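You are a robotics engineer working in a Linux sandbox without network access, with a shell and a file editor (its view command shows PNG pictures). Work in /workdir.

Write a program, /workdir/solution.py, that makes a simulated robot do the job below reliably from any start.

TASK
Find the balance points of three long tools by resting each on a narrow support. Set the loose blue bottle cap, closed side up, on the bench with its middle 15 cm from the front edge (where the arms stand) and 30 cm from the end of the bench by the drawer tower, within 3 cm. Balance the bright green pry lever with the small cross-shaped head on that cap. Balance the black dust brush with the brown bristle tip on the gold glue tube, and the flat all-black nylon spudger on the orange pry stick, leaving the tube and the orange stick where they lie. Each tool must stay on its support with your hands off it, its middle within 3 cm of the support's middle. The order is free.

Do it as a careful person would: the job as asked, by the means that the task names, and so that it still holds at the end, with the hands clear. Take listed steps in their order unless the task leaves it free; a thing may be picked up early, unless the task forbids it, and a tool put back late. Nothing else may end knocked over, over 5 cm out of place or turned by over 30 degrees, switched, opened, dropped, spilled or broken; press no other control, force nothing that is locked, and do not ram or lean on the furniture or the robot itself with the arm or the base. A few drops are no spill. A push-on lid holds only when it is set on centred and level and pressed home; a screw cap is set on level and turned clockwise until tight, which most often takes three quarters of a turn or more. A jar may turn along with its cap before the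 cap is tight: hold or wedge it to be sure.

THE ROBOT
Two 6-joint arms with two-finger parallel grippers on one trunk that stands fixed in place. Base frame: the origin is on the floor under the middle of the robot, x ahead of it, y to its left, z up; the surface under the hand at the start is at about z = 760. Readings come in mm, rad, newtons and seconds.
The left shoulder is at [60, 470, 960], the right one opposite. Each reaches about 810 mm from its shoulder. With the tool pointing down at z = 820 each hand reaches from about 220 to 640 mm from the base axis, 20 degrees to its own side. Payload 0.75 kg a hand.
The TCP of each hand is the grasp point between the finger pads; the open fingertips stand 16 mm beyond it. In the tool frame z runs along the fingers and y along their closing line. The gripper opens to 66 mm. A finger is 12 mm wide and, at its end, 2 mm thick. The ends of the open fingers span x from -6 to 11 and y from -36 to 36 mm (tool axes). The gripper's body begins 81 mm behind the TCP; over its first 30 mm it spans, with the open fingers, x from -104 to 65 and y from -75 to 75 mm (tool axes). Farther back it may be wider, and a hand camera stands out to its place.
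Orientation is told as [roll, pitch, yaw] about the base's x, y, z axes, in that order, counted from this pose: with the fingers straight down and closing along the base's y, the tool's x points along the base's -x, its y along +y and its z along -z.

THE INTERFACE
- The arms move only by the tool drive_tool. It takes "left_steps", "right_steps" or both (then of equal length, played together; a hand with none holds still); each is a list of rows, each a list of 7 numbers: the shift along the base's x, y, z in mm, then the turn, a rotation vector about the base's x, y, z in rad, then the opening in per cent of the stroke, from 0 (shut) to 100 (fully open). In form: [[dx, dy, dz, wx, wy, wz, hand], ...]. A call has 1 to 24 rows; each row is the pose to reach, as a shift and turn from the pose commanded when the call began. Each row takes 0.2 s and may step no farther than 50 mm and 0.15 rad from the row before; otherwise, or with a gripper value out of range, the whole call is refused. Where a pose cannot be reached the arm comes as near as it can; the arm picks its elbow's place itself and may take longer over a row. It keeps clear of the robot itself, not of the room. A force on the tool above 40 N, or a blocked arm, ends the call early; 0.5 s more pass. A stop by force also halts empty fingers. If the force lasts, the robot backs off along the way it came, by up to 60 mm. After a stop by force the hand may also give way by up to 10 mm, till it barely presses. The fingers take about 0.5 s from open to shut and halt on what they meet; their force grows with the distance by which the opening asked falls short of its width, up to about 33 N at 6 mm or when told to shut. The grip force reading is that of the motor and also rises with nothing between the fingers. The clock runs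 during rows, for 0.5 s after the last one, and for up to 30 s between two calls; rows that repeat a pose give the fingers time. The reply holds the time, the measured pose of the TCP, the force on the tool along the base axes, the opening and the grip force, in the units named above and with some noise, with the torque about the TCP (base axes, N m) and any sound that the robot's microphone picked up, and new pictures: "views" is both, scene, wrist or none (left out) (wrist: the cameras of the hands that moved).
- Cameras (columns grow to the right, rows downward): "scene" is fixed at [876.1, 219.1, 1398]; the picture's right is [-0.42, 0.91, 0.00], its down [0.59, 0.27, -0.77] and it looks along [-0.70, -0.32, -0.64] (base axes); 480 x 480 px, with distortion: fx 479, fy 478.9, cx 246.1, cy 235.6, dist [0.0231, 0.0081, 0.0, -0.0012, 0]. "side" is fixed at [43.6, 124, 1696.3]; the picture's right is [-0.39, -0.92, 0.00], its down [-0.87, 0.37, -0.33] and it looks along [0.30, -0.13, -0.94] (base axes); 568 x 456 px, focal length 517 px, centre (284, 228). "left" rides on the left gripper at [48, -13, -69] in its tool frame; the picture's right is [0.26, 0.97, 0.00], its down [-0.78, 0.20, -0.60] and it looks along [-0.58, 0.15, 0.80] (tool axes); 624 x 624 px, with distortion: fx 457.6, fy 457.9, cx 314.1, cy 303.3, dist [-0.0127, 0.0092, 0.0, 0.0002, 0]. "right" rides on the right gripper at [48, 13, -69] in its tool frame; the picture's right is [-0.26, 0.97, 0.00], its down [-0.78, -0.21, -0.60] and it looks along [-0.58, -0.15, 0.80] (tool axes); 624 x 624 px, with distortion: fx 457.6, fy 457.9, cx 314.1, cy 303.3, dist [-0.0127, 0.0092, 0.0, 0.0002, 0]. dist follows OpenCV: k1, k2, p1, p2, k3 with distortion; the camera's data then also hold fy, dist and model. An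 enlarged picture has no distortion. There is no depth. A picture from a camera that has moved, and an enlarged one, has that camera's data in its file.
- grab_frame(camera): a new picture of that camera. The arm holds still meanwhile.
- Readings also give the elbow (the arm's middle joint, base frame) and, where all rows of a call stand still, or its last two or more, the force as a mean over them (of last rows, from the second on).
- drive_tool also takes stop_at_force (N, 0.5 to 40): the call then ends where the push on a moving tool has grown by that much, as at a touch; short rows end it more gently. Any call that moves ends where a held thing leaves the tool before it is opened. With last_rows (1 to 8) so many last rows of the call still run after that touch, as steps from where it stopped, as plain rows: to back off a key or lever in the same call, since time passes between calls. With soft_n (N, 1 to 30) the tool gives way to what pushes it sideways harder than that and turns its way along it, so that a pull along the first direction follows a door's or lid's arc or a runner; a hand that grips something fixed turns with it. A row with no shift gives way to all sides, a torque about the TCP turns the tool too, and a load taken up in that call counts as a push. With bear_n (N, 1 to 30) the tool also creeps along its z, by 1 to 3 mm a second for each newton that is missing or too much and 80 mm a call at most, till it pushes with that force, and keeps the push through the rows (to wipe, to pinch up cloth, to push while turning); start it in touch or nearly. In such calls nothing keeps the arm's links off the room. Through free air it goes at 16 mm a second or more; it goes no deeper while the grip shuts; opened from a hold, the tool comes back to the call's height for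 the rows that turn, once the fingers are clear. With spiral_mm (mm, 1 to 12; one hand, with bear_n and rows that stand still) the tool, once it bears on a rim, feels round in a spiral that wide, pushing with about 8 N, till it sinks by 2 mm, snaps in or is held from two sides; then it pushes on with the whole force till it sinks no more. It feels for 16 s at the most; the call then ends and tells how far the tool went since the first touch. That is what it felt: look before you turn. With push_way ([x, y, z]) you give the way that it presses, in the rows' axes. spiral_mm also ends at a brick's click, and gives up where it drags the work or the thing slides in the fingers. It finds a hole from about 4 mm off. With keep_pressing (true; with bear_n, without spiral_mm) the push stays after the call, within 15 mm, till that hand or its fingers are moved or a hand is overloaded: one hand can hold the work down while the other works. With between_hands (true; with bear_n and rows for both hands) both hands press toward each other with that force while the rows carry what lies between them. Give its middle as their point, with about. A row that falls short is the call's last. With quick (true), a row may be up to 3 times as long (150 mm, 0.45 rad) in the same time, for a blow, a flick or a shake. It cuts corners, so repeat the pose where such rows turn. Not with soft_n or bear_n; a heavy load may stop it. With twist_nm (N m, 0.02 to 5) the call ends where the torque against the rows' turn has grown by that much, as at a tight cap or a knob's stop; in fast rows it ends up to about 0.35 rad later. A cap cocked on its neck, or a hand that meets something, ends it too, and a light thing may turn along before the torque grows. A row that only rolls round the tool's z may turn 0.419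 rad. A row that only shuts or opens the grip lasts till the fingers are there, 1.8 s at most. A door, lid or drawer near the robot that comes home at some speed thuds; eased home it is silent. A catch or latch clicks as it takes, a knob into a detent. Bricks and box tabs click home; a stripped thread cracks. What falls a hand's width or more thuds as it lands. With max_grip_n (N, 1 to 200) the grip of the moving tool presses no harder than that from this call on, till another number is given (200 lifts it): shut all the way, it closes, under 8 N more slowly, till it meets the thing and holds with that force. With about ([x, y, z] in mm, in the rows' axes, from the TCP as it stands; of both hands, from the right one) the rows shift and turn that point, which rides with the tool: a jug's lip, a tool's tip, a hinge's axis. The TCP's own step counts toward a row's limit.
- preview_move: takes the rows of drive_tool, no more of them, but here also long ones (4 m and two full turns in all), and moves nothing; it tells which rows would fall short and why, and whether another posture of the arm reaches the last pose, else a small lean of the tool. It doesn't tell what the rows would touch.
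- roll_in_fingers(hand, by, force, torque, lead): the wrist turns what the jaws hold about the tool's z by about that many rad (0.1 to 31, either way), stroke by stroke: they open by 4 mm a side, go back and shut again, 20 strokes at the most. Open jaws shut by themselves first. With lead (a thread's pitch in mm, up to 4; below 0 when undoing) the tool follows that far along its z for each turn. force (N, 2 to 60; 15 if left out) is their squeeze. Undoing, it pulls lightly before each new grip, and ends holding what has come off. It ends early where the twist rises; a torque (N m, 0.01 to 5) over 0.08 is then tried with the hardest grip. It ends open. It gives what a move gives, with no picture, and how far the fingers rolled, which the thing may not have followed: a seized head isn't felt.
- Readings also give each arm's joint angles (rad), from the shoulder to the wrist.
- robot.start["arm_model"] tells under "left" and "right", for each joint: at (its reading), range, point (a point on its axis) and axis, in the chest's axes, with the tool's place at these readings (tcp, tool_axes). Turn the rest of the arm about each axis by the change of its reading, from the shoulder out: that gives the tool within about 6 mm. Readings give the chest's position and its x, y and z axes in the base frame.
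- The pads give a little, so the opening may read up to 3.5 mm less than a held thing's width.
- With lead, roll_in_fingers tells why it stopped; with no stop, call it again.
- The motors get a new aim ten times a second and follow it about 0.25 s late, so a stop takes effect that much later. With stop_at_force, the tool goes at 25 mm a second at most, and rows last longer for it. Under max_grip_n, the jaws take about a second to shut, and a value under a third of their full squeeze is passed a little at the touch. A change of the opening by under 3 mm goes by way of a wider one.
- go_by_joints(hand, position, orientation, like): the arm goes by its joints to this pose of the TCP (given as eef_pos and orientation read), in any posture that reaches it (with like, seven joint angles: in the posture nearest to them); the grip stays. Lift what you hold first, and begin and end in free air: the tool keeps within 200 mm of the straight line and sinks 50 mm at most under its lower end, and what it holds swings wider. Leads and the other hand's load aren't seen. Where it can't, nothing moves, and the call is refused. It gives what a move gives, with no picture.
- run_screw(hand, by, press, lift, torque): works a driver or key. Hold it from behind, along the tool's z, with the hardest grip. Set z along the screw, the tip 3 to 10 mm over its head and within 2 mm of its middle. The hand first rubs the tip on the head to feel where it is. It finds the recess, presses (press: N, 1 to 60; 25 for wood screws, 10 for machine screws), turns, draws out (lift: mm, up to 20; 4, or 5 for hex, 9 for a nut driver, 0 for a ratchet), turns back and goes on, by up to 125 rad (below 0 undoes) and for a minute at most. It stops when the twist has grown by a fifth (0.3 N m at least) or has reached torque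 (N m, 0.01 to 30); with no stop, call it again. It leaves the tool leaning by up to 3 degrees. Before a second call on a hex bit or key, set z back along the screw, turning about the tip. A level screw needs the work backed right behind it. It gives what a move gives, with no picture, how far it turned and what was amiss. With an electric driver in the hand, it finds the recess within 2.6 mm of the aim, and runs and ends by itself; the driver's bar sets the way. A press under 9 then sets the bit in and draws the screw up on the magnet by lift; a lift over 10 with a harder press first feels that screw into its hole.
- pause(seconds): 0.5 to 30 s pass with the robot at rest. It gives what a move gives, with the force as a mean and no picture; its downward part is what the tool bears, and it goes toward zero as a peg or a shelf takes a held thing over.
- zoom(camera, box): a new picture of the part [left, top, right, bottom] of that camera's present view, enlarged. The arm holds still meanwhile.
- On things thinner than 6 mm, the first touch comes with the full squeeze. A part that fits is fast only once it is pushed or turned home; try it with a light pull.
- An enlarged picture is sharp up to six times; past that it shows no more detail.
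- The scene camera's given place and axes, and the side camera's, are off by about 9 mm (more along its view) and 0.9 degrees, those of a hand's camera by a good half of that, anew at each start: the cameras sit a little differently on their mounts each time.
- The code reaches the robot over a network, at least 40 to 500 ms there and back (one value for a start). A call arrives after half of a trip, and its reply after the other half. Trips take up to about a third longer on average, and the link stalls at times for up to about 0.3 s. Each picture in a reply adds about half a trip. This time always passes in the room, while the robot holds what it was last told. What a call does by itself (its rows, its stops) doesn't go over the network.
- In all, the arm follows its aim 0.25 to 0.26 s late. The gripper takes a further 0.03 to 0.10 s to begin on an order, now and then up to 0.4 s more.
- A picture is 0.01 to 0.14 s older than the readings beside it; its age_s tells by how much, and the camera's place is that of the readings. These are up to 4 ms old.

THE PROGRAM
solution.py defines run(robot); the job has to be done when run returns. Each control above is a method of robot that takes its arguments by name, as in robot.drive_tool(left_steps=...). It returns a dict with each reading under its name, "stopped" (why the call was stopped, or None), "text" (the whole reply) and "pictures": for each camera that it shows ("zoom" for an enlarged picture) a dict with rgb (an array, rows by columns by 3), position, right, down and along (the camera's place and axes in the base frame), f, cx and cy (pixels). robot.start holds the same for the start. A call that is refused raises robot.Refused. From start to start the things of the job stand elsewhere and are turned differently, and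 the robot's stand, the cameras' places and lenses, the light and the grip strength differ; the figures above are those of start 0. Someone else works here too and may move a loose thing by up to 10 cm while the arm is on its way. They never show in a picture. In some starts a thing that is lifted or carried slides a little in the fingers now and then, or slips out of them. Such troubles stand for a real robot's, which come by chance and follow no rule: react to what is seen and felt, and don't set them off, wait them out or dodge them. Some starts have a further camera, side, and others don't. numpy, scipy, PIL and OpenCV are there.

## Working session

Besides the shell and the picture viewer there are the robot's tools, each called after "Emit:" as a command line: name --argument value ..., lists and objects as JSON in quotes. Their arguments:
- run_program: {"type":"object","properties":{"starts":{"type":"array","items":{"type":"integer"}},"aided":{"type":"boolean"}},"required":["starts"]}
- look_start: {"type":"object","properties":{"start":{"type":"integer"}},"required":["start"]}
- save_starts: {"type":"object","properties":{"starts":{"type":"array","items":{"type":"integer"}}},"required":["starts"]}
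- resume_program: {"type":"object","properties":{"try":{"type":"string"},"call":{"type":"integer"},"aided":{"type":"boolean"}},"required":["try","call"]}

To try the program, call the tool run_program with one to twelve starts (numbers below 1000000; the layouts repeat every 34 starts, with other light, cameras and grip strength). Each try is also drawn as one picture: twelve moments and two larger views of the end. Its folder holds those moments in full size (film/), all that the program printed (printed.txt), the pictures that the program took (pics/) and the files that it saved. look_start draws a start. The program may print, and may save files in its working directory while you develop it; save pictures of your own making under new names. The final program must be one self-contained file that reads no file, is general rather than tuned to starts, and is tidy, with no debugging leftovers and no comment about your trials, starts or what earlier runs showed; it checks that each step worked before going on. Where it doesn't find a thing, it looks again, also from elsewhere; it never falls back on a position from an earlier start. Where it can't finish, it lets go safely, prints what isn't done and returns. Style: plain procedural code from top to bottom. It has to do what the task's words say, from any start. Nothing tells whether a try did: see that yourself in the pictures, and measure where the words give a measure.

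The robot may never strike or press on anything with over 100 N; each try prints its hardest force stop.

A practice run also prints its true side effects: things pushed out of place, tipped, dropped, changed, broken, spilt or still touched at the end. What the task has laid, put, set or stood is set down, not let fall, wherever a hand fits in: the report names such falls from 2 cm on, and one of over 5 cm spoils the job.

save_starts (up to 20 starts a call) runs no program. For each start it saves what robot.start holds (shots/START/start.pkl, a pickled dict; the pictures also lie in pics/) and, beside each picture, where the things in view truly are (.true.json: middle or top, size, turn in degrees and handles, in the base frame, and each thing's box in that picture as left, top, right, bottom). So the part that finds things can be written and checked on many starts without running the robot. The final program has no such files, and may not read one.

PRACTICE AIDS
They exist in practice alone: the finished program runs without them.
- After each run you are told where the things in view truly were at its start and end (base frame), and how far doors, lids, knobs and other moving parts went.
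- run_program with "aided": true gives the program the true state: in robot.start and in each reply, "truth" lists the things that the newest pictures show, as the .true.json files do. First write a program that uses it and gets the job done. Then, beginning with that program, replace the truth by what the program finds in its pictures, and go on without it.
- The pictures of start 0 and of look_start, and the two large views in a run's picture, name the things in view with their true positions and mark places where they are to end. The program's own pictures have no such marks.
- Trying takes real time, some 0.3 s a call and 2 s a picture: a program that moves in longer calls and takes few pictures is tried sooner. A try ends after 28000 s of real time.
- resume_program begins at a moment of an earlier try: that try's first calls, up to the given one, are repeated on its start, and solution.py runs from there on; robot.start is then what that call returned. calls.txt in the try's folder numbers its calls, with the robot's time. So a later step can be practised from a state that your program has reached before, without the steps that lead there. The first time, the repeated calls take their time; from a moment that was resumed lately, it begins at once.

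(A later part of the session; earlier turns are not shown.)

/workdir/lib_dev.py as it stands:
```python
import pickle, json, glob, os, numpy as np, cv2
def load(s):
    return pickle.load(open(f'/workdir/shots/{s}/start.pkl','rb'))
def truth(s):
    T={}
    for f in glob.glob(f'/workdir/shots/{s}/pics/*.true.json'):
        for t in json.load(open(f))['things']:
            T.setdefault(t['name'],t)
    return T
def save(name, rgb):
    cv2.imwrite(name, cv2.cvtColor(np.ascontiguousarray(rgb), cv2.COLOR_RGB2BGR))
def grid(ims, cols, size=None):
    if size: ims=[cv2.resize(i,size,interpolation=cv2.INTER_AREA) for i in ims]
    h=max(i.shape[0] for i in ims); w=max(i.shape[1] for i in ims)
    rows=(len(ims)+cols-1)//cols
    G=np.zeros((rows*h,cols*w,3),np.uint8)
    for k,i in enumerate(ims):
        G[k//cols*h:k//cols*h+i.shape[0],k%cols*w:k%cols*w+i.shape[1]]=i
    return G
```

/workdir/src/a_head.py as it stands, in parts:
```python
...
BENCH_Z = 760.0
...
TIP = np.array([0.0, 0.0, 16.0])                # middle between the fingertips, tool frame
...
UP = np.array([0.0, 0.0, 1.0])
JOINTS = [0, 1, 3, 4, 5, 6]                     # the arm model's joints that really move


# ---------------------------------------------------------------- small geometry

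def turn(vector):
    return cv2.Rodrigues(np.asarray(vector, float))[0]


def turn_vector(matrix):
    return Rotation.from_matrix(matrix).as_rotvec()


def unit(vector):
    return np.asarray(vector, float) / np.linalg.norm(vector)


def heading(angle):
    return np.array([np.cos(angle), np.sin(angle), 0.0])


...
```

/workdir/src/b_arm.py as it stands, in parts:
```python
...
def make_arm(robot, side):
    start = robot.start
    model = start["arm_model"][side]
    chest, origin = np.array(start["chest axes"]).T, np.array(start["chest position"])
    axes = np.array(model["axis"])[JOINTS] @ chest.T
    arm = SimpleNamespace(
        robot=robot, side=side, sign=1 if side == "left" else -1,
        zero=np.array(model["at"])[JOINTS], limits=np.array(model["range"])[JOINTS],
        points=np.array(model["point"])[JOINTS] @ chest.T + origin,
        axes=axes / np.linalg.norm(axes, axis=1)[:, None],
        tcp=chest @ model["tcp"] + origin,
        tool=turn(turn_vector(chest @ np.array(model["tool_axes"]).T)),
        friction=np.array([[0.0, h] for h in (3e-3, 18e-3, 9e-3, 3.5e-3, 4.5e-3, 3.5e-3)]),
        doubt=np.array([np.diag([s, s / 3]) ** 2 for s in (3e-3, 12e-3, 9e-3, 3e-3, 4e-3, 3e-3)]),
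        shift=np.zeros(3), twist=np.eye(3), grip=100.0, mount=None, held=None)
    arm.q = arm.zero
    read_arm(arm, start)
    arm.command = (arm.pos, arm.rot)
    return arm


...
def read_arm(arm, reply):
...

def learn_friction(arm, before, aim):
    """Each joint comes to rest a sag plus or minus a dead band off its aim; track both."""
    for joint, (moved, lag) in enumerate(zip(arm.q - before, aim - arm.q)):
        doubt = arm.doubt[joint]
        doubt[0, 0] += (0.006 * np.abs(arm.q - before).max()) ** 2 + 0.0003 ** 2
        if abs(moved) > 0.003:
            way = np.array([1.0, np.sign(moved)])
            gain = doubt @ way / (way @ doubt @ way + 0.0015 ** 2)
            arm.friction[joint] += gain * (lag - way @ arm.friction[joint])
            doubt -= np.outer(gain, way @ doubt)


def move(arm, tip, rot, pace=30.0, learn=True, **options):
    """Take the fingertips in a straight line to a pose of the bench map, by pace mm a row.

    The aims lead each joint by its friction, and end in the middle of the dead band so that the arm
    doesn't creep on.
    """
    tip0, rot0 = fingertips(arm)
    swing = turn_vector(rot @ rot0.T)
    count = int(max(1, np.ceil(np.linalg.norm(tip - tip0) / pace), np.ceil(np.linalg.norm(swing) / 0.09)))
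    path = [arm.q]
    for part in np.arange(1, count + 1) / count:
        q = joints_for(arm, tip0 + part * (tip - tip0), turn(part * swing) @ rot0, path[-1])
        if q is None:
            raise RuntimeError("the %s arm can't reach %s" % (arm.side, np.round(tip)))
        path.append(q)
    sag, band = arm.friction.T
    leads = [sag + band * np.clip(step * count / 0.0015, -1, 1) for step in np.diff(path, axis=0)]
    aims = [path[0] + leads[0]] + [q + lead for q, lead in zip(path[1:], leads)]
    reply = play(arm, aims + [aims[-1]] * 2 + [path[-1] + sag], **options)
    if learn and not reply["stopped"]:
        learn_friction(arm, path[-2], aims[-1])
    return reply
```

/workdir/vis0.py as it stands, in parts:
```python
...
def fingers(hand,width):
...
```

```bash
cd /workdir
python3 - <<'E'
s=open('/workdir/src/b_arm.py').read()
s=s.replace('''        friction=np.array([[0.0, h] for h in (3e-3, 18e-3, 9e-3, 3.5e-3, 4.5e-3, 3.5e-3)]),
        doubt=np.array([np.diag([s, s / 3]) ** 2 for s in (3e-3, 12e-3, 9e-3, 3e-3, 4e-3, 3e-3)]),
''','''        friction=np.array([[0.0, band] for band in DEAD_BAND]),
        doubt=np.array([np.diag([band, band / 6]) ** 2 for band in DEAD_BAND]),
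''')
s=s.replace('''        doubt[0, 0] += (0.006 * np.abs(arm.q - before).max()) ** 2 + 0.0003 ** 2
''','''        doubt[0, 0] += (0.03 * travel) ** 2 + 0.001 ** 2
''').replace("def learn_friction(arm, before, aim):","def learn_friction(arm, before, aim, travel):").replace("0.0015 ** 2","0.002 ** 2")
s=s.replace("learn_friction(arm, path[-2], aims[-1])","learn_friction(arm, path[-2] if count > 3 else path[0], aims[-1], np.abs(path[-1] - path[0]).max())")
s=s.replace("[path[-1] + sag], **options)","[path[-1] + (sag + leads[-1]) / 2], **options)")
s=s.replace("and end in the middle of the dead band so that","and end inside the dead band so that")
s=s.replace("grip=100.0, mount=None, held=None)","grip=100.0, mount=None, held=None)")
open('/workdir/src/b_arm.py','w').write(s)
s=open('/workdir/src/a_head.py').read()
s=s.replace("really move\n","""really move
DEAD_BAND = np.array([3.0, 17.0, 9.0, 3.5, 5.0, 3.5]) / 1000     # first guess of their friction, rad
MAP_CORNER = np.array([120.0, -760.0])
MAP_SIZE = np.array([600.0, 1400.0])
GRAIN_STEP = 0.5                                # mm a pixel in the map of the cloth's grain
""")
open('/workdir/src/a_head.py','w').write(s)
E
cat > src/c_cam.py <<'E'

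# ---------------------------------------------------------------- hand cameras

def make_view(arm, reply):
    """An undistorted hand picture with the tool pose that was read beside it."""
    picture = reply["pictures"][arm.side]
    lens = np.array([[picture["f"], 0, picture["cx"]], [0, picture.get("fy", picture["f"]), picture["cy"]],
                     [0, 0, 1.0]])
    rgb = cv2.undistort(np.asarray(picture["rgb"], np.uint8), lens, np.array(picture.get("dist", [0.0] * 5), float))
    axes = turn(turn_vector(np.array([picture["right"], picture["down"], picture["along"]]).T))
    if arm.mount is None:
        arm.mount = (arm.rot.T @ (picture["position"] - arm.pos), arm.rot.T @ axes)
    return SimpleNamespace(arm=arm, lens=lens, rgb=rgb, log=np.log(rgb.astype(np.float32) + 12), width=arm.width,
                           read_tip=arm.pos + arm.rot @ TIP, read_rot=arm.rot, free=None)


def set_pose(view, shift, twist):
    """Place the camera, given how far the fingertips truly are from their reading."""
    offset, axes = view.arm.mount
    view.shift, view.twist = shift, twist
    tool = twist @ view.read_rot
    view.pos, view.rot = view.read_tip + shift + tool @ (offset - TIP), tool @ axes


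def pixels(lens, pos, rot, points):
    rays = (points - pos) @ rot @ lens.T
    return rays[..., :2] / np.maximum(rays[..., 2:], 1.0)


def project(view, points):
    return pixels(view.lens, view.pos, view.rot, np.asarray(points, float))


def on_bench(view, image_points, z=BENCH_Z):
    rays = np.c_[image_points, np.ones(len(image_points))] @ np.linalg.inv(view.lens).T @ view.rot.T
    return view.pos + rays * (z - view.pos[2]) / np.minimum(rays[:, 2:], -0.05)


def sample(image, image_points):
    points = np.asarray(image_points, np.float32)
    flat = points.reshape(-1, points.shape[-2], 2)
    values = cv2.remap(image, flat, None, cv2.INTER_LINEAR)
    return values.reshape(points.shape[:-1] + image.shape[2:])


def from_above(view, image, corner, step, shape, z=BENCH_Z):
    """The image as seen from straight above: rows run along x, columns along y."""
    plane = np.array([[0, step, corner[0]], [step, 0, corner[1]], [0, 0, z]]) - np.outer(view.pos, [0, 0, 1])
    return cv2.warpPerspective(image, view.lens @ view.rot.T @ plane, (int(shape[1]), int(shape[0])),
                               flags=cv2.INTER_LINEAR | cv2.WARP_INVERSE_MAP)


def finger_edges(width, side, length):
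    """The edges of one finger in the tool frame: tip, outer near, inner far, inner near, outer far."""
    near, far = np.array([4.95, side * width / 2, 16.0]), np.array([-4.95, side * width / 2, 16.0])
    outer = np.array([0.0, side * 1.93, 0.0])
    return np.array([(near, far)] + [(start, start + length * np.array([dx, side * dy, -1.0])) for start, dx, dy in (
        (near + outer, 0.198, 0.448), (far, -0.359, 0.101), (near, 0.198, 0.101), (far + outer, -0.359, 0.448))])


def mask_fingers(view):
    """Mark the pixels that aren't hidden by the fingers."""
    free = np.ones(view.rgb.shape[:2], np.uint8)
    for side in (-1, 1):
        corners = pixels(view.lens, *view.arm.mount, finger_edges(view.width, side, 60.0).reshape(-1, 3))
        cv2.fillConvexPoly(free, cv2.convexHull(np.clip(corners, -5000, 5000).astype(np.int32)), 0)
    if view.width < 30:
        free[int(corners[0, 1]) + 70:] = 0
    view.free = cv2.erode(free, np.ones((9, 9), np.uint8), borderType=cv2.BORDER_CONSTANT, borderValue=0)


def find_mount(arm, views):
    """Find where the camera sits on the hand from the outline of the open fingers."""
    lens, (offset, axes) = views[0].lens, arm.mount
    bright = np.max([cv2.GaussianBlur(view.log.max(axis=2), (0, 0), 0.8) for view in views], axis=0)
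    parts = np.linspace(0.1, 0.9, 14)[:, None]
    edges = [(edge, side) for side in (-1, 1) for edge in finger_edges(views[0].width, side, 17.0)[:3]]
    points = np.concatenate([a + parts * (b - a) for (a, b), _ in edges])
    normals = []
    for (a, b), side in edges:
        ends = pixels(lens, offset, axes, np.array([a, b, finger_edges(views[0].width, side, 17.0).mean((0, 1))]))
        normal = unit((ends[1] - ends[0])[::-1] * [1, -1])
        normals += [normal * np.sign(normal @ (ends[0] - ends[2]))] * len(parts)
    normals = np.array(normals)

    grid = np.mgrid[-18:18.1:1.2, -18:18.1:1.2, -18:18.1:1.5].reshape(3, -1).T
    places = pixels(lens, offset + grid[:, None], axes, points)
    soft = cv2.GaussianBlur(bright, (0, 0), 2.5)
    rise = np.clip(sample(soft, places + 4 * normals) - sample(soft, places - 4 * normals), -0.6, 0.6)
    fit = np.r_[offset + grid[rise.mean(axis=1).argmax()], 0.0, 0.0, 0.0]

    for reach in (8.0, 3.0):
        steps = np.arange(-reach, reach + 0.1, 0.25)
        lines = pixels(lens, fit[:3], turn(fit[3:]) @ axes, points)[:, None] + steps[:, None] * normals[:, None]
        rise = sample(bright, lines + normals[:, None]) - sample(bright, lines - normals[:, None])
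        seen = lines[np.arange(len(lines)), rise.argmax(axis=1)]

        def misses(x):
            off = ((pixels(lens, x[:3], turn(x[3:]) @ axes, points) - seen) * normals).sum(axis=1)
            return np.r_[off, x[3:] / 0.01]

        fit = least_squares(misses, fit, loss="cauchy").x
    arm.mount = (fit[:3], turn(fit[3:]) @ axes)
    return np.mean(np.abs(misses(fit)[:-3]) < 1.5) > 0.7


# ---------------------------------------------------------------- the bench map

def footprint(view, step):
    """First pixel and shape of the part of the map that the view shows from not too flat an angle."""
    rows, columns = view.rgb.shape[:2]
    rim = on_bench(view, np.array([(u, v) for u in (0, columns) for v in (0, rows / 2, rows)], float))[:, :2]
    reach = 1.2 * (view.pos[2] - BENCH_Z)
    low = np.maximum(np.maximum(rim.min(axis=0), view.pos[:2] - reach), MAP_CORNER)
    high = np.minimum(np.minimum(rim.max(axis=0), view.pos[:2] + reach), MAP_CORNER + MAP_SIZE)
    first = np.ceil((low - MAP_CORNER) / step).astype(int)
    return first, np.maximum(((high - MAP_CORNER) / step).astype(int) - first, 1)


def steepness(view, corner, step, shape):
    """Cosine of the angle at which the view meets the bench; zero where it doesn't see it."""
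    height = view.pos[2] - BENCH_Z
    x, y = (np.arange(n, dtype=np.float32) * step + corner[i] - view.pos[i] for i, n in enumerate(shape))
    ahead = x[:, None] * view.rot[0, 2] + y * view.rot[1, 2] > height * view.rot[2, 2]
    free = from_above(view, view.free * 255, corner, step, shape) > 250
    return (height / np.sqrt(x[:, None] ** 2 + y ** 2 + height ** 2) * (free & ahead)).astype(np.float32)


def grain(view):
    """The fine pattern of the cloth in this view, from above, with its weight and place in the map."""
    first, shape = footprint(view, GRAIN_STEP)
    corner = MAP_CORNER + first * GRAIN_STEP
    blur = max(0.3, 0.45 * GRAIN_STEP * view.lens[0, 0] / (view.pos[2] - BENCH_Z))
    flat = from_above(view, cv2.GaussianBlur(view.log.mean(axis=2), (0, 0), blur), corner, GRAIN_STEP, shape)
    cosine = steepness(view, corner, GRAIN_STEP, shape)
    seen = (cosine > 0.62).astype(np.float32)

    def smooth(image, sigma):
        return cv2.GaussianBlur(image * seen, (0, 0), sigma) / (cv2.GaussianBlur(seen, (0, 0), sigma) + 1e-6)

    pattern = smooth(flat, 1.2) - smooth(flat, 3.6)
    pattern *= seen / (np.sqrt(smooth(pattern ** 2, 4.0)) + 1e-3)
    return SimpleNamespace(pattern=pattern, weight=seen * cosine ** 4, first=first)


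def match_grain(one, other, search, half):
    """Pairs of map places at which patches of one show up in other, search mm off at most."""
    reach = int(search / GRAIN_STEP)
    stride = int(max(half * 0.7, np.sqrt((one.weight > 0).sum() / 350)))
    whole = cv2.erode((one.weight > 0).astype(np.uint8), np.ones((2 * half - 5,) * 2, np.uint8))
    wide = half + reach
    pairs = []
    for row in range(half, one.pattern.shape[0] - half, stride):
        for column in range(half, one.pattern.shape[1] - half, stride):
            i, j = one.first - other.first + (row, column)
            inside = wide <= i < other.pattern.shape[0] - wide and wide <= j < other.pattern.shape[1] - wide
            if not (inside and whole[row, column] and other.weight[i, j] > 0):
                continue
            score = cv2.matchTemplate(other.pattern[i - wide:i + wide + 1, j - wide:j + wide + 1],
                                      one.pattern[row - half:row + half + 1, column - half:column + half + 1],
                                      cv2.TM_CCORR_NORMED)
            _, best, _, (v, u) = cv2.minMaxLoc(score)
            if best > 0.35 and 0 < u < 2 * reach and 0 < v < 2 * reach:
                below, above = score[[u - 1, u], [v, v - 1]], score[[u + 1, u], [v, v + 1]]
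                peak = (u, v) + 0.5 * (above - below) / (2 * best - above - below + 1e-6) - reach
                pairs.append([one.first + (row, column), one.first + (row, column) + peak])
    pairs = MAP_CORNER + GRAIN_STEP * np.reshape(pairs, (-1, 2, 2))
    if len(pairs) < 8:
        return np.zeros((0, 2, 3))
    if len(pairs) < 60:
        _, agree = cv2.estimateAffine2D(pairs[:, 0].copy(), pairs[:, 1].copy(), ransacReprojThreshold=0.6)
    else:
        _, agree = cv2.findHomography(pairs[:, 0], pairs[:, 1], cv2.RANSAC, 0.6)
    pairs = pairs[agree.ravel() > 0] if agree is not None else pairs[:0]
    return np.concatenate([pairs, np.full((len(pairs), 2, 1), BENCH_Z)], axis=2)


def add_grain(bench, piece):
    part = tuple(slice(first, first + size) for first, size in zip(piece.first, piece.pattern.shape))
    old = np.minimum(bench.weight[part], 2.0)
    bench.weight[part] = old + piece.weight
    bench.pattern[part] = (bench.pattern[part] * old + piece.pattern * piece.weight) / (bench.weight[part] + 1e-6)


def map_bench(views):
    """Adjust the survey's camera poses to each other and join their grain into one map."""
    def place(x):
        for view, error in zip(views, x[:-1].reshape(-1, 6)):
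            set_pose(view, error[:3] + x[-1] * UP, turn(error[3:] / 100))

    def misses(x):
        place(x)
        gaps = [(on_bench(a, in_a) - on_bench(b, in_b))[:, :2].ravel() / 0.3 for a, b, in_a, in_b in links]
        return np.concatenate(gaps + [x / 6.0])

    fit = np.zeros(6 * len(views) + 1)
    for search in (40.0, 8.0, 3.0):
        place(fit)
        pieces, links = [grain(view) for view in views], []
        for i, j in zip(*np.triu_indices(len(views), 1)):
            pairs = match_grain(pieces[i], pieces[j], search, 18)
            if len(pairs) >= 12:
                links.append((views[i], views[j], project(views[i], pairs[:, 0]), project(views[j], pairs[:, 1])))
        fit = least_squares(misses, fit, loss="soft_l1", max_nfev=25).x
    place(fit)
    shape = (MAP_SIZE / GRAIN_STEP).astype(int)
    bench = SimpleNamespace(pattern=np.zeros(shape, np.float32), weight=np.zeros(shape, np.float32),
                            first=np.zeros(2, int))
    for view in views:
        if any(view is link[0] or view is link[1] for link in links):
            add_grain(bench, grain(view))
            view.arm.shift, view.arm.twist = view.shift, view.twist
    return bench


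def locate(bench, view):
    """Find the view's true pose on the map and correct its arm's readings by it."""
    arm = view.arm
    height = view.pos[2] - BENCH_Z
    fit = np.zeros(6)
    for search in (4.0 + height / 18, 2.5):
        piece = grain(view)
        pairs = match_grain(piece, bench, search, 16 if height > 170 else 12)
        if len(pairs) < 9:
            set_pose(view, arm.shift, arm.twist)
            return False
        seen = project(view, pairs[:, 0])

        def misses(x):
            set_pose(view, arm.shift + x[:3], turn(x[3:] / 100) @ arm.twist)
            return np.r_[(on_bench(view, seen) - pairs[:, 1])[:, :2].ravel() / 0.4, x / [3, 3, 2, 0.7, 0.7, 1]]

        fit = least_squares(misses, fit, loss="soft_l1").x
        misses(fit)
    arm.shift, arm.twist = view.shift, view.twist
    if height > 130 and arm.held is None:
        add_grain(bench, grain(view))
    return True

E
cat > devlib.py <<'E'
import pickle, types, numpy as np, cv2, time, glob
from lib_dev import *
np.set_printoptions(precision=2,suppress=True,linewidth=200)
def module(*parts):
    m=types.ModuleType('sol'); src=''.join(open(f).read() for f in sorted(glob.glob('/workdir/src/[a-y]_*.py')))
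    open('/tmp/sol_dev.py','w').write(src)
    exec(compile(src,'/tmp/sol_dev.py','exec'),m.__dict__); return m
S=module()
def survey_from(start,log):
    rb=types.SimpleNamespace(start=start)
    arms={h:S.make_arm(rb,h) for h in ('left','right')}
    V=[]
    for h,r in log:
        S.read_arm(arms[h],r); V.append(S.make_view(arms[h],r))
    for h,a in arms.items():
        vs=[v for v in V if v.arm is a]
        if vs:
            m0=a.mount; ok=S.find_mount(a,vs); print(h,ok,a.mount[0]-m0[0],S.turn_vector(a.mount[1]@m0[1].T)*57.3)
    for v in V: S.mask_fingers(v)
    return arms,V,S.map_bench(V)
E
cat > t7.py <<'E'
from devlib import *
for s in (6,7):
    log=pickle.load(open(f'runs/006_start{s}/log.pkl','rb'))
    t=time.time(); arms,V,bench=survey_from(load(s),log); print(time.time()-t)
    for v in V:
        sh,tw=v.shift,v.twist; v.arm.shift=sh+[3,-2,1]; v.arm.twist=S.turn([.01,-.01,.01])@tw; S.set_pose(v,v.arm.shift,v.arm.twist)
        t=time.time(); ok=S.locate(bench,v)
        print(v.arm.side,sh,S.turn_vector(tw)*57.3,ok,v.shift-sh,round(time.time()-t,2))
    save(f'v/a.png',grid([v.rgb//2+(v.rgb//2)*v.free[...,None] for v in V],4,(400,400)))
E
python3 t7.py
```

```text
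left True [-7.28 -2.05  1.65] [-0.04 -0.22 -0.98]
right True [-8.94 -1.33  6.64] [ 0.56 -0.39 -0.01]
4.410756826400757
left [  -3.01 -196.08 -188.97] [ 2.35  0.55 -0.22] True [ 0.03 -0.01 -0.04] 0.13
right [  -1.3   248.19 -183.9 ] [-0.52  2.28  0.4 ] True [-0.   -0.03  0.  ] 0.12
right [  -2.04  167.7  -183.78] [-1.18  2.13  0.68] True [ 0.   -0.01 -0.03] 0.13
right [  -2.8    87.06 -183.67] [-1.56  1.68  0.88] True [ 0.01 -0.01 -0.01] 0.12
right [   1.45   29.41 -169.63] [-1.81  1.29  0.48] True [ 0.03 -0.04 -0.12] 0.12
left [  -1.75 -116.26 -185.7 ] [ 2.42 -0.2  -0.26] True [ 0.    0.01 -0.  ] 0.13
left [   7.31  -48.94 -178.82] [ 2.27 -0.75 -0.  ] True [ 0.03  0.   -0.02] 0.13
left [   5.52  -35.16 -174.35] [ 2.21 -0.87  0.61] True [ 0.02  0.03 -0.08] 0.11
left True [-6.13 -3.71 -4.  ] [ 0.08 -0.25 -0.13]
right True [-2.25 -3.15  5.77] [-0.   -0.2   0.29]
5.289600610733032
left [  -5.03 -307.35 -288.26] [-2.54  1.55  2.73] True [ 0.61  0.56 -0.06] 0.04
right [   2.25  374.18 -280.64] [ 3.02  0.18 -3.19] True [ 0.63  0.5  -0.04] 0.04
right [   1.31  257.09 -278.77] [ 3.54  1.44 -2.92] True [ 0.64  0.59 -0.17] 0.04
right [  -1.31  137.31 -278.37] [ 2.94  2.69 -2.11] True [ 0.59  0.53 -0.03] 0.04
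right [   3.82   53.36 -255.9 ] [ 2.41  3.   -1.21] True [ 0.83  0.54 -0.2 ] 0.03
left [  -8.09 -186.84 -283.8 ] [-2.83  2.43  1.69] True [ 0.58  0.57 -0.01] 0.03
left [   3.25  -84.11 -271.92] [-2.31  3.38  0.84] True [ 0.64  0.59 -0.09] 0.03
left [   0.48  -63.93 -264.67] [-2.69  4.16  0.14] True [0.7  0.67 0.05] 0.03
```

View /workdir/v/a.png

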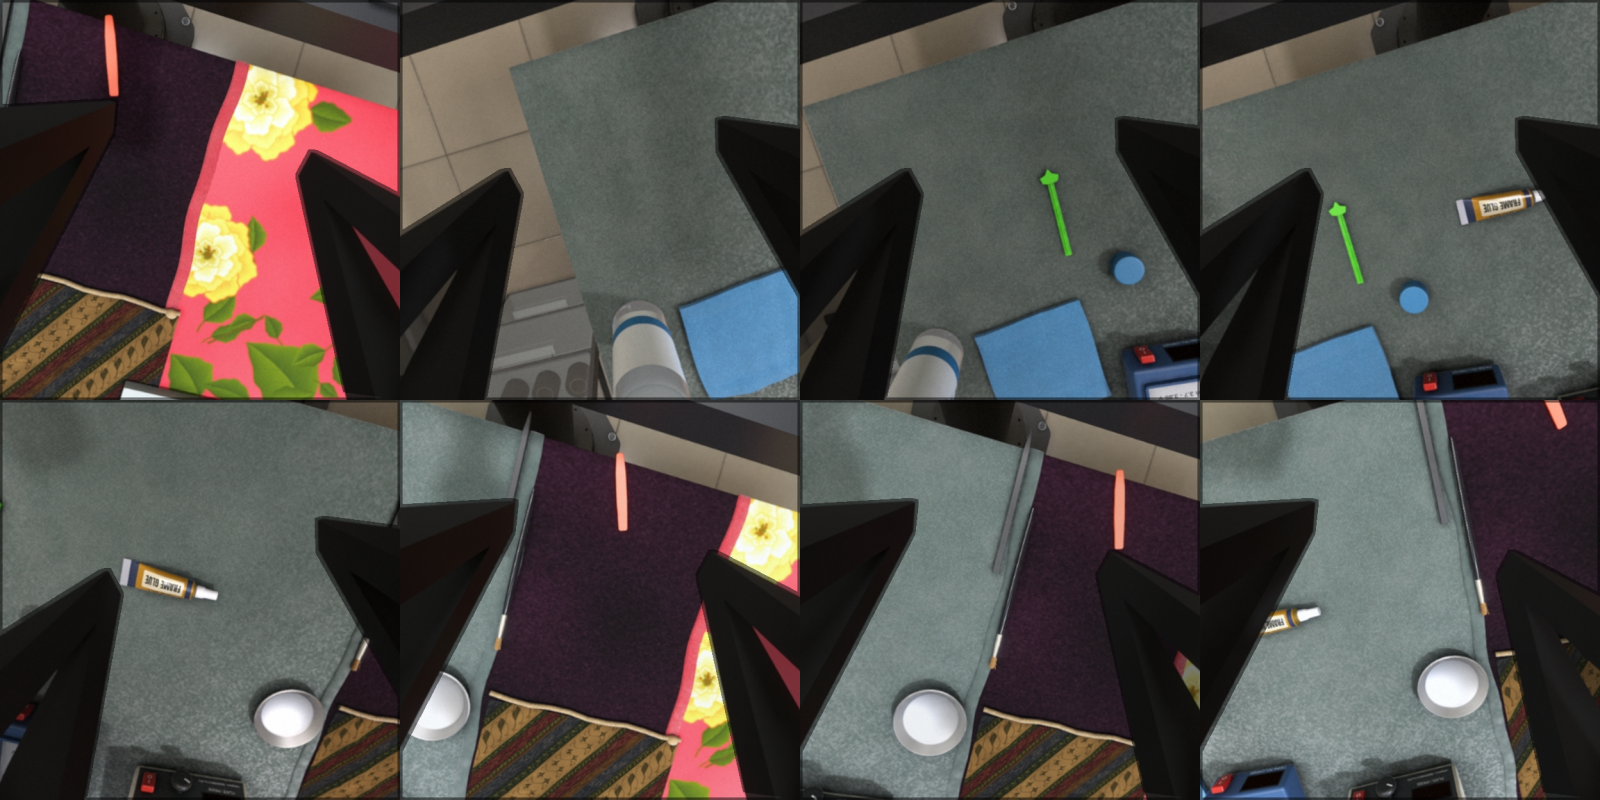

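```bash
cd /workdir; python3 - <<'E'
s=open('/workdir/src/c_cam.py').read()
s=s.replace('''        gaps = [(on_bench(a, in_a) - on_bench(b, in_b))[:, :2].ravel() / 0.3 for a, b, in_a, in_b in links]
        return np.concatenate(gaps + [x / 6.0])
''','''        gaps = np.concatenate([(project(b, on_bench(a, in_a)) - in_b).ravel() for a, b, in_a, in_b in links])
        return np.r_[softened(gaps / 0.5), x / 6.0]
''').replace('fit = least_squares(misses, fit, loss="soft_l1", max_nfev=25).x','fit = least_squares(misses, fit, max_nfev=25).x')
s=s.replace('''            return np.r_[(on_bench(view, seen) - pairs[:, 1])[:, :2].ravel() / 0.4, x / [3, 3, 2, 0.7, 0.7, 1]]

        fit = least_squares(misses, fit, loss="soft_l1").x''','''            gaps = (on_bench(view, seen) - pairs[:, 1])[:, :2].ravel()
            return np.r_[softened(gaps / 0.3), x / [3, 3, 2, 0.7, 0.7, 1]]

        fit = least_squares(misses, fit).x''')
open('/workdir/src/c_cam.py','w').write(s)
s=open('/workdir/src/a_head.py').read()
s=s.replace('''def heading(angle):''','''def softened(misses):
    """Residuals whose squares grow only slowly beyond one, so that stray points count for little."""
    return np.sign(misses) * np.sqrt(np.log1p(misses ** 2))


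def heading(angle):''')
open('/workdir/src/a_head.py','w').write(s)
E
python3 t7.py
```

```text
left True [-7.28 -2.05  1.65] [-0.04 -0.22 -0.98]
right True [-8.94 -1.33  6.64] [ 0.56 -0.39 -0.01]
4.540746450424194
left [-1.45 -0.42 -0.33] [ 2.38  0.5  -0.8 ] True [ 0.03 -0.01 -0.01] 0.26
right [-0.73  4.24  2.75] [-0.62  2.24 -0.27] True [ 0.   -0.   -0.01] 0.27
right [-0.13 -0.48  1.99] [-1.08  1.95  0.05] True [ 0.02  0.01 -0.  ] 0.25
right [ 1.   -3.4   1.67] [-1.53  1.65  0.26] True [-0.03 -0.03 -0.03] 0.25
right [ 1.68 -7.32  1.02] [-1.85  1.23 -0.14] True [ 0.04 -0.02  0.01] 0.23
left [-0.35  1.18 -1.92] [ 2.44 -0.24 -0.84] True [0.04 0.05 0.03] 0.27
left [-0.24  2.51 -3.2 ] [ 2.28 -0.84 -0.59] True [0.02 0.04 0.02] 0.25
left [ 0.21  3.7  -2.51] [ 2.2  -0.93  0.03] True [ 0.01 -0.03 -0.01] 0.23
left True [-6.13 -3.71 -4.  ] [ 0.08 -0.25 -0.13]
right True [-2.25 -3.15  5.77] [-0.   -0.2   0.29]
5.137552499771118
left [-0.4  -4.88 10.68] [-4.53  3.07  1.89] True [ 0.01 -0.02  0.  ] 0.27
right [2.07 2.12 4.92] [ 4.91  0.   -2.03] True [ 0.02 -0.   -0.01] 0.27
right [-0.34  2.04  7.59] [ 4.67  1.41 -1.96] True [ 0.03 -0.07  0.  ] 0.27
right [-1.27  0.37  9.71] [ 4.27  2.55 -1.49] True [-0.   -0.04 -0.02] 0.27
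right [-2.89 -4.07  7.35] [ 3.51  3.48 -0.65] True [-0.01  0.04 -0.01] 0.24
left [-0.06 -1.79 12.91] [-3.79  3.9   1.41] True [ 0.03 -0.01 -0.01] 0.27
left [ 1.29  1.39 12.74] [-2.93  4.37  0.8 ] True [-0.04 -0.12  0.04] 0.27
left [1.6  4.81 9.96] [-2.28  4.73  0.26] True [-0.01  0.03 -0.02] 0.25
```

```bash
cd /workdir && ls -la . src && cat src/a_head.py src/b_arm.py
```

```text
.:
total 92
drwxr-xr-x  8 agent agent 4096 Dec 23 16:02 .
drwxr-xr-x 22 root  root  4096 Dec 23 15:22 ..
-rw-r--r--  1 agent agent  875 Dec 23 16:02 devlib.py
-rw-r--r--  1 agent agent 1277 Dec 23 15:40 kin0.py
-rw-r--r--  1 agent agent  788 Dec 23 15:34 lib_dev.py
drwxr-xr-x  2 agent agent 4096 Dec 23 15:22 pics
drwxr-xr-x  8 agent agent 4096 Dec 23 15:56 runs
drwxr-xr-x 42 agent agent 4096 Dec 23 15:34 shots
-rw-r--r--  1 agent agent 7778 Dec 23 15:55 solution.py
drwxr-xr-x  2 agent agent 4096 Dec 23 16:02 src
drwxr-xr-x  3 agent agent 4096 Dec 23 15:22 start0
-rw-r--r--  1 agent agent  657 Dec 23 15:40 t1.py
-rw-r--r--  1 agent agent  655 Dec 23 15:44 t2.py
-rw-r--r--  1 agent agent 3114 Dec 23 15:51 t3.py
-rw-r--r--  1 agent agent 1154 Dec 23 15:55 t4.py
-rw-r--r--  1 agent agent 1101 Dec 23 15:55 t5.py
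-rw-r--r--  1 agent agent  359 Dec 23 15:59 t6.py
-rw-r--r--  1 agent agent  548 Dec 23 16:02 t7.py
drwxr-xr-x  2 agent agent 4096 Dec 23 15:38 v
-rw-r--r--  1 agent agent 4250 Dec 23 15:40 vis0.py

src:
total 40
drwxr-xr-x 2 agent agent  4096 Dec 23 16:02 .
drwxr-xr-x 8 agent agent  4096 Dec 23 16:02 ..
-rw-r--r-- 1 agent agent  1944 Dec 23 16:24 a_head.py
-rw-r--r-- 1 agent agent  5187 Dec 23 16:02 b_arm.py
-rw-r--r-- 1 agent agent 12103 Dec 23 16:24 c_cam.py
-rw-r--r-- 1 agent agent  1108 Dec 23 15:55 z_id.py
-rw-r--r-- 1 agent agent  1217 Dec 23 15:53 z_survey_test.py
"""Balance three long tools on narrow supports, guided by the two hand cameras.

The motor readings are too coarse for this job, so every hand picture is located on the bench by the
grain of the cloth.  All places below are in that bench map (mm, base axes, bench top at BENCH_Z).
"""
from types import SimpleNamespace

import cv2
import numpy as np
from scipy.ndimage import map_coordinates
from scipy.optimize import least_squares
from scipy.spatial.transform import Rotation

BENCH_Z = 760.0
STROKE = 66.0                                   # widest opening of the jaws
TIP = np.array([0.0, 0.0, 16.0])                # middle between the fingertips, tool frame
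DOWN = np.diag([-1.0, 1.0, -1.0])               # tool axes with the fingers straight down
UP = np.array([0.0, 0.0, 1.0])
JOINTS = [0, 1, 3, 4, 5, 6]                     # the arm model's joints that really move
DEAD_BAND = np.array([3.0, 17.0, 9.0, 3.5, 5.0, 3.5]) / 1000     # first guess of their friction, rad
MAP_CORNER = np.array([120.0, -760.0])
MAP_SIZE = np.array([600.0, 1400.0])
GRAIN_STEP = 0.5                                # mm a pixel in the map of the cloth's grain


# ---------------------------------------------------------------- small geometry

def turn(vector):
    return cv2.Rodrigues(np.asarray(vector, float))[0]


def turn_vector(matrix):
    return Rotation.from_matrix(matrix).as_rotvec()


def unit(vector):
    return np.asarray(vector, float) / np.linalg.norm(vector)


def softened(misses):
    """Residuals whose squares grow only slowly beyond one, so that stray points count for little."""
    return np.sign(misses) * np.sqrt(np.log1p(misses ** 2))


def heading(angle):
    return np.array([np.cos(angle), np.sin(angle), 0.0])


def hand_axes(yaw, pitch=0.0, roll=0.0):
    """Tool axes for a hand that faces yaw; a negative pitch points the fingers ahead."""
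    return turn([0, 0, yaw]) @ turn([roll, 0, 0]) @ turn([0, pitch, 0]) @ DOWN


# ---------------------------------------------------------------- arms

def make_arm(robot, side):
    start = robot.start
    model = start["arm_model"][side]
    chest, origin = np.array(start["chest axes"]).T, np.array(start["chest position"])
    axes = np.array(model["axis"])[JOINTS] @ chest.T
    arm = SimpleNamespace(
        robot=robot, side=side, sign=1 if side == "left" else -1,
        zero=np.array(model["at"])[JOINTS], limits=np.array(model["range"])[JOINTS],
        points=np.array(model["point"])[JOINTS] @ chest.T + origin,
        axes=axes / np.linalg.norm(axes, axis=1)[:, None],
        tcp=chest @ model["tcp"] + origin,
        tool=turn(turn_vector(chest @ np.array(model["tool_axes"]).T)),
        friction=np.array([[0.0, band] for band in DEAD_BAND]),
        doubt=np.array([np.diag([band, band / 6]) ** 2 for band in DEAD_BAND]),
        shift=np.zeros(3), twist=np.eye(3), grip=100.0, mount=None, held=None)
    arm.q = arm.zero
    read_arm(arm, start)
    arm.command = (arm.pos, arm.rot)
    return arm


def forward(arm, q):
    """TCP, tool axes and Jacobian at the joint angles q."""
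    rot, pos, axes, points = np.eye(3), np.zeros(3), [], []
    for axis, point, angle in zip(arm.axes, arm.points, q - arm.zero):
        axes.append(rot @ axis)
        points.append(rot @ point + pos)
        step = turn(axis * angle)
        pos, rot = pos + rot @ (point - step @ point), rot @ step
    pos = pos + rot @ arm.tcp
    return pos, rot @ arm.tool, np.vstack([np.cross(axes, pos - points).T, np.transpose(axes)])


def inverse(arm, pos, rot, q):
    """Joint angles near q for that pose of the TCP, or None where there are none."""
    for _ in range(40):
        at, axes, jacobian = forward(arm, q)
        step = np.linalg.lstsq(jacobian, np.r_[pos - at, turn_vector(rot @ axes.T)], rcond=None)[0]
        size = np.abs(step).max()
        q = q + step * min(1.0, 0.4 / max(size, 1e-9))
        if size < 1e-6:
            return q
    return None


def read_arm(arm, reply):
    arm.pos = np.array(reply[arm.side + "_eef_pos"], float)
    arm.rot = Rotation.from_euler("xyz", reply[arm.side + "_orientation"]).as_matrix() @ DOWN
    arm.width = reply[arm.side + "_grip_width"]
    arm.force = np.array(reply[arm.side + "_wrist_force"], float)
    read = np.array(reply[arm.side + "_joint angles"], float)[JOINTS]
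    exact = inverse(arm, arm.pos, arm.rot, read)
    arm.q = read if exact is None else exact


def fingertips(arm):
    """Where the fingertips are in the bench map, and the tool's axes there."""
    return arm.pos + arm.rot @ TIP + arm.shift, arm.twist @ arm.rot


def joints_for(arm, tip, rot, q):
    rot = arm.twist.T @ rot
    return inverse(arm, tip - arm.shift - rot @ TIP, rot, q)


def play(arm, aims, **options):
    """Send joint aims as rows of drive_tool; returns the last reply."""
    poses = [forward(arm, q)[:2] for q in aims]
    for first in range(0, len(poses), 24):
        pos, rot = arm.command
        rows = [[*map(float, p - pos), *map(float, turn_vector(r @ rot.T)), float(arm.grip)]
                for p, r in poses[first:first + 24]]
        reply = arm.robot.drive_tool(**{arm.side + "_steps": rows}, **options)
        read_arm(arm, reply)
        arm.command = poses[first:first + 24][-1]
        if reply["stopped"]:
            arm.command = (arm.pos, arm.rot)
            break
    return reply


def learn_friction(arm, before, aim, travel):
    """Each joint comes to rest a sag plus or minus a dead band off its aim; track both."""
    for joint, (moved, lag) in enumerate(zip(arm.q - before, aim - arm.q)):
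        doubt = arm.doubt[joint]
        doubt[0, 0] += (0.03 * travel) ** 2 + 0.001 ** 2
        if abs(moved) > 0.003:
            way = np.array([1.0, np.sign(moved)])
            gain = doubt @ way / (way @ doubt @ way + 0.002 ** 2)
            arm.friction[joint] += gain * (lag - way @ arm.friction[joint])
            doubt -= np.outer(gain, way @ doubt)


def move(arm, tip, rot, pace=30.0, learn=True, **options):
    """Take the fingertips in a straight line to a pose of the bench map, by pace mm a row.

    The aims lead each joint by its friction, and end inside the dead band so that the arm
    doesn't creep on.
    """
    tip0, rot0 = fingertips(arm)
    swing = turn_vector(rot @ rot0.T)
    count = int(max(1, np.ceil(np.linalg.norm(tip - tip0) / pace), np.ceil(np.linalg.norm(swing) / 0.09)))
    path = [arm.q]
    for part in np.arange(1, count + 1) / count:
        q = joints_for(arm, tip0 + part * (tip - tip0), turn(part * swing) @ rot0, path[-1])
        if q is None:
            raise RuntimeError("the %s arm can't reach %s" % (arm.side, np.round(tip)))
        path.append(q)
    sag, band = arm.friction.T
    leads = [sag + band * np.clip(step * count / 0.0015, -1, 1) for step in np.diff(path, axis=0)]
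    aims = [path[0] + leads[0]] + [q + lead for q, lead in zip(path[1:], leads)]
    reply = play(arm, aims + [aims[-1]] * 2 + [path[-1] + (sag + leads[-1]) / 2], **options)
    if learn and not reply["stopped"]:
        learn_friction(arm, path[-2] if count > 3 else path[0], aims[-1], np.abs(path[-1] - path[0]).max())
    return reply
```

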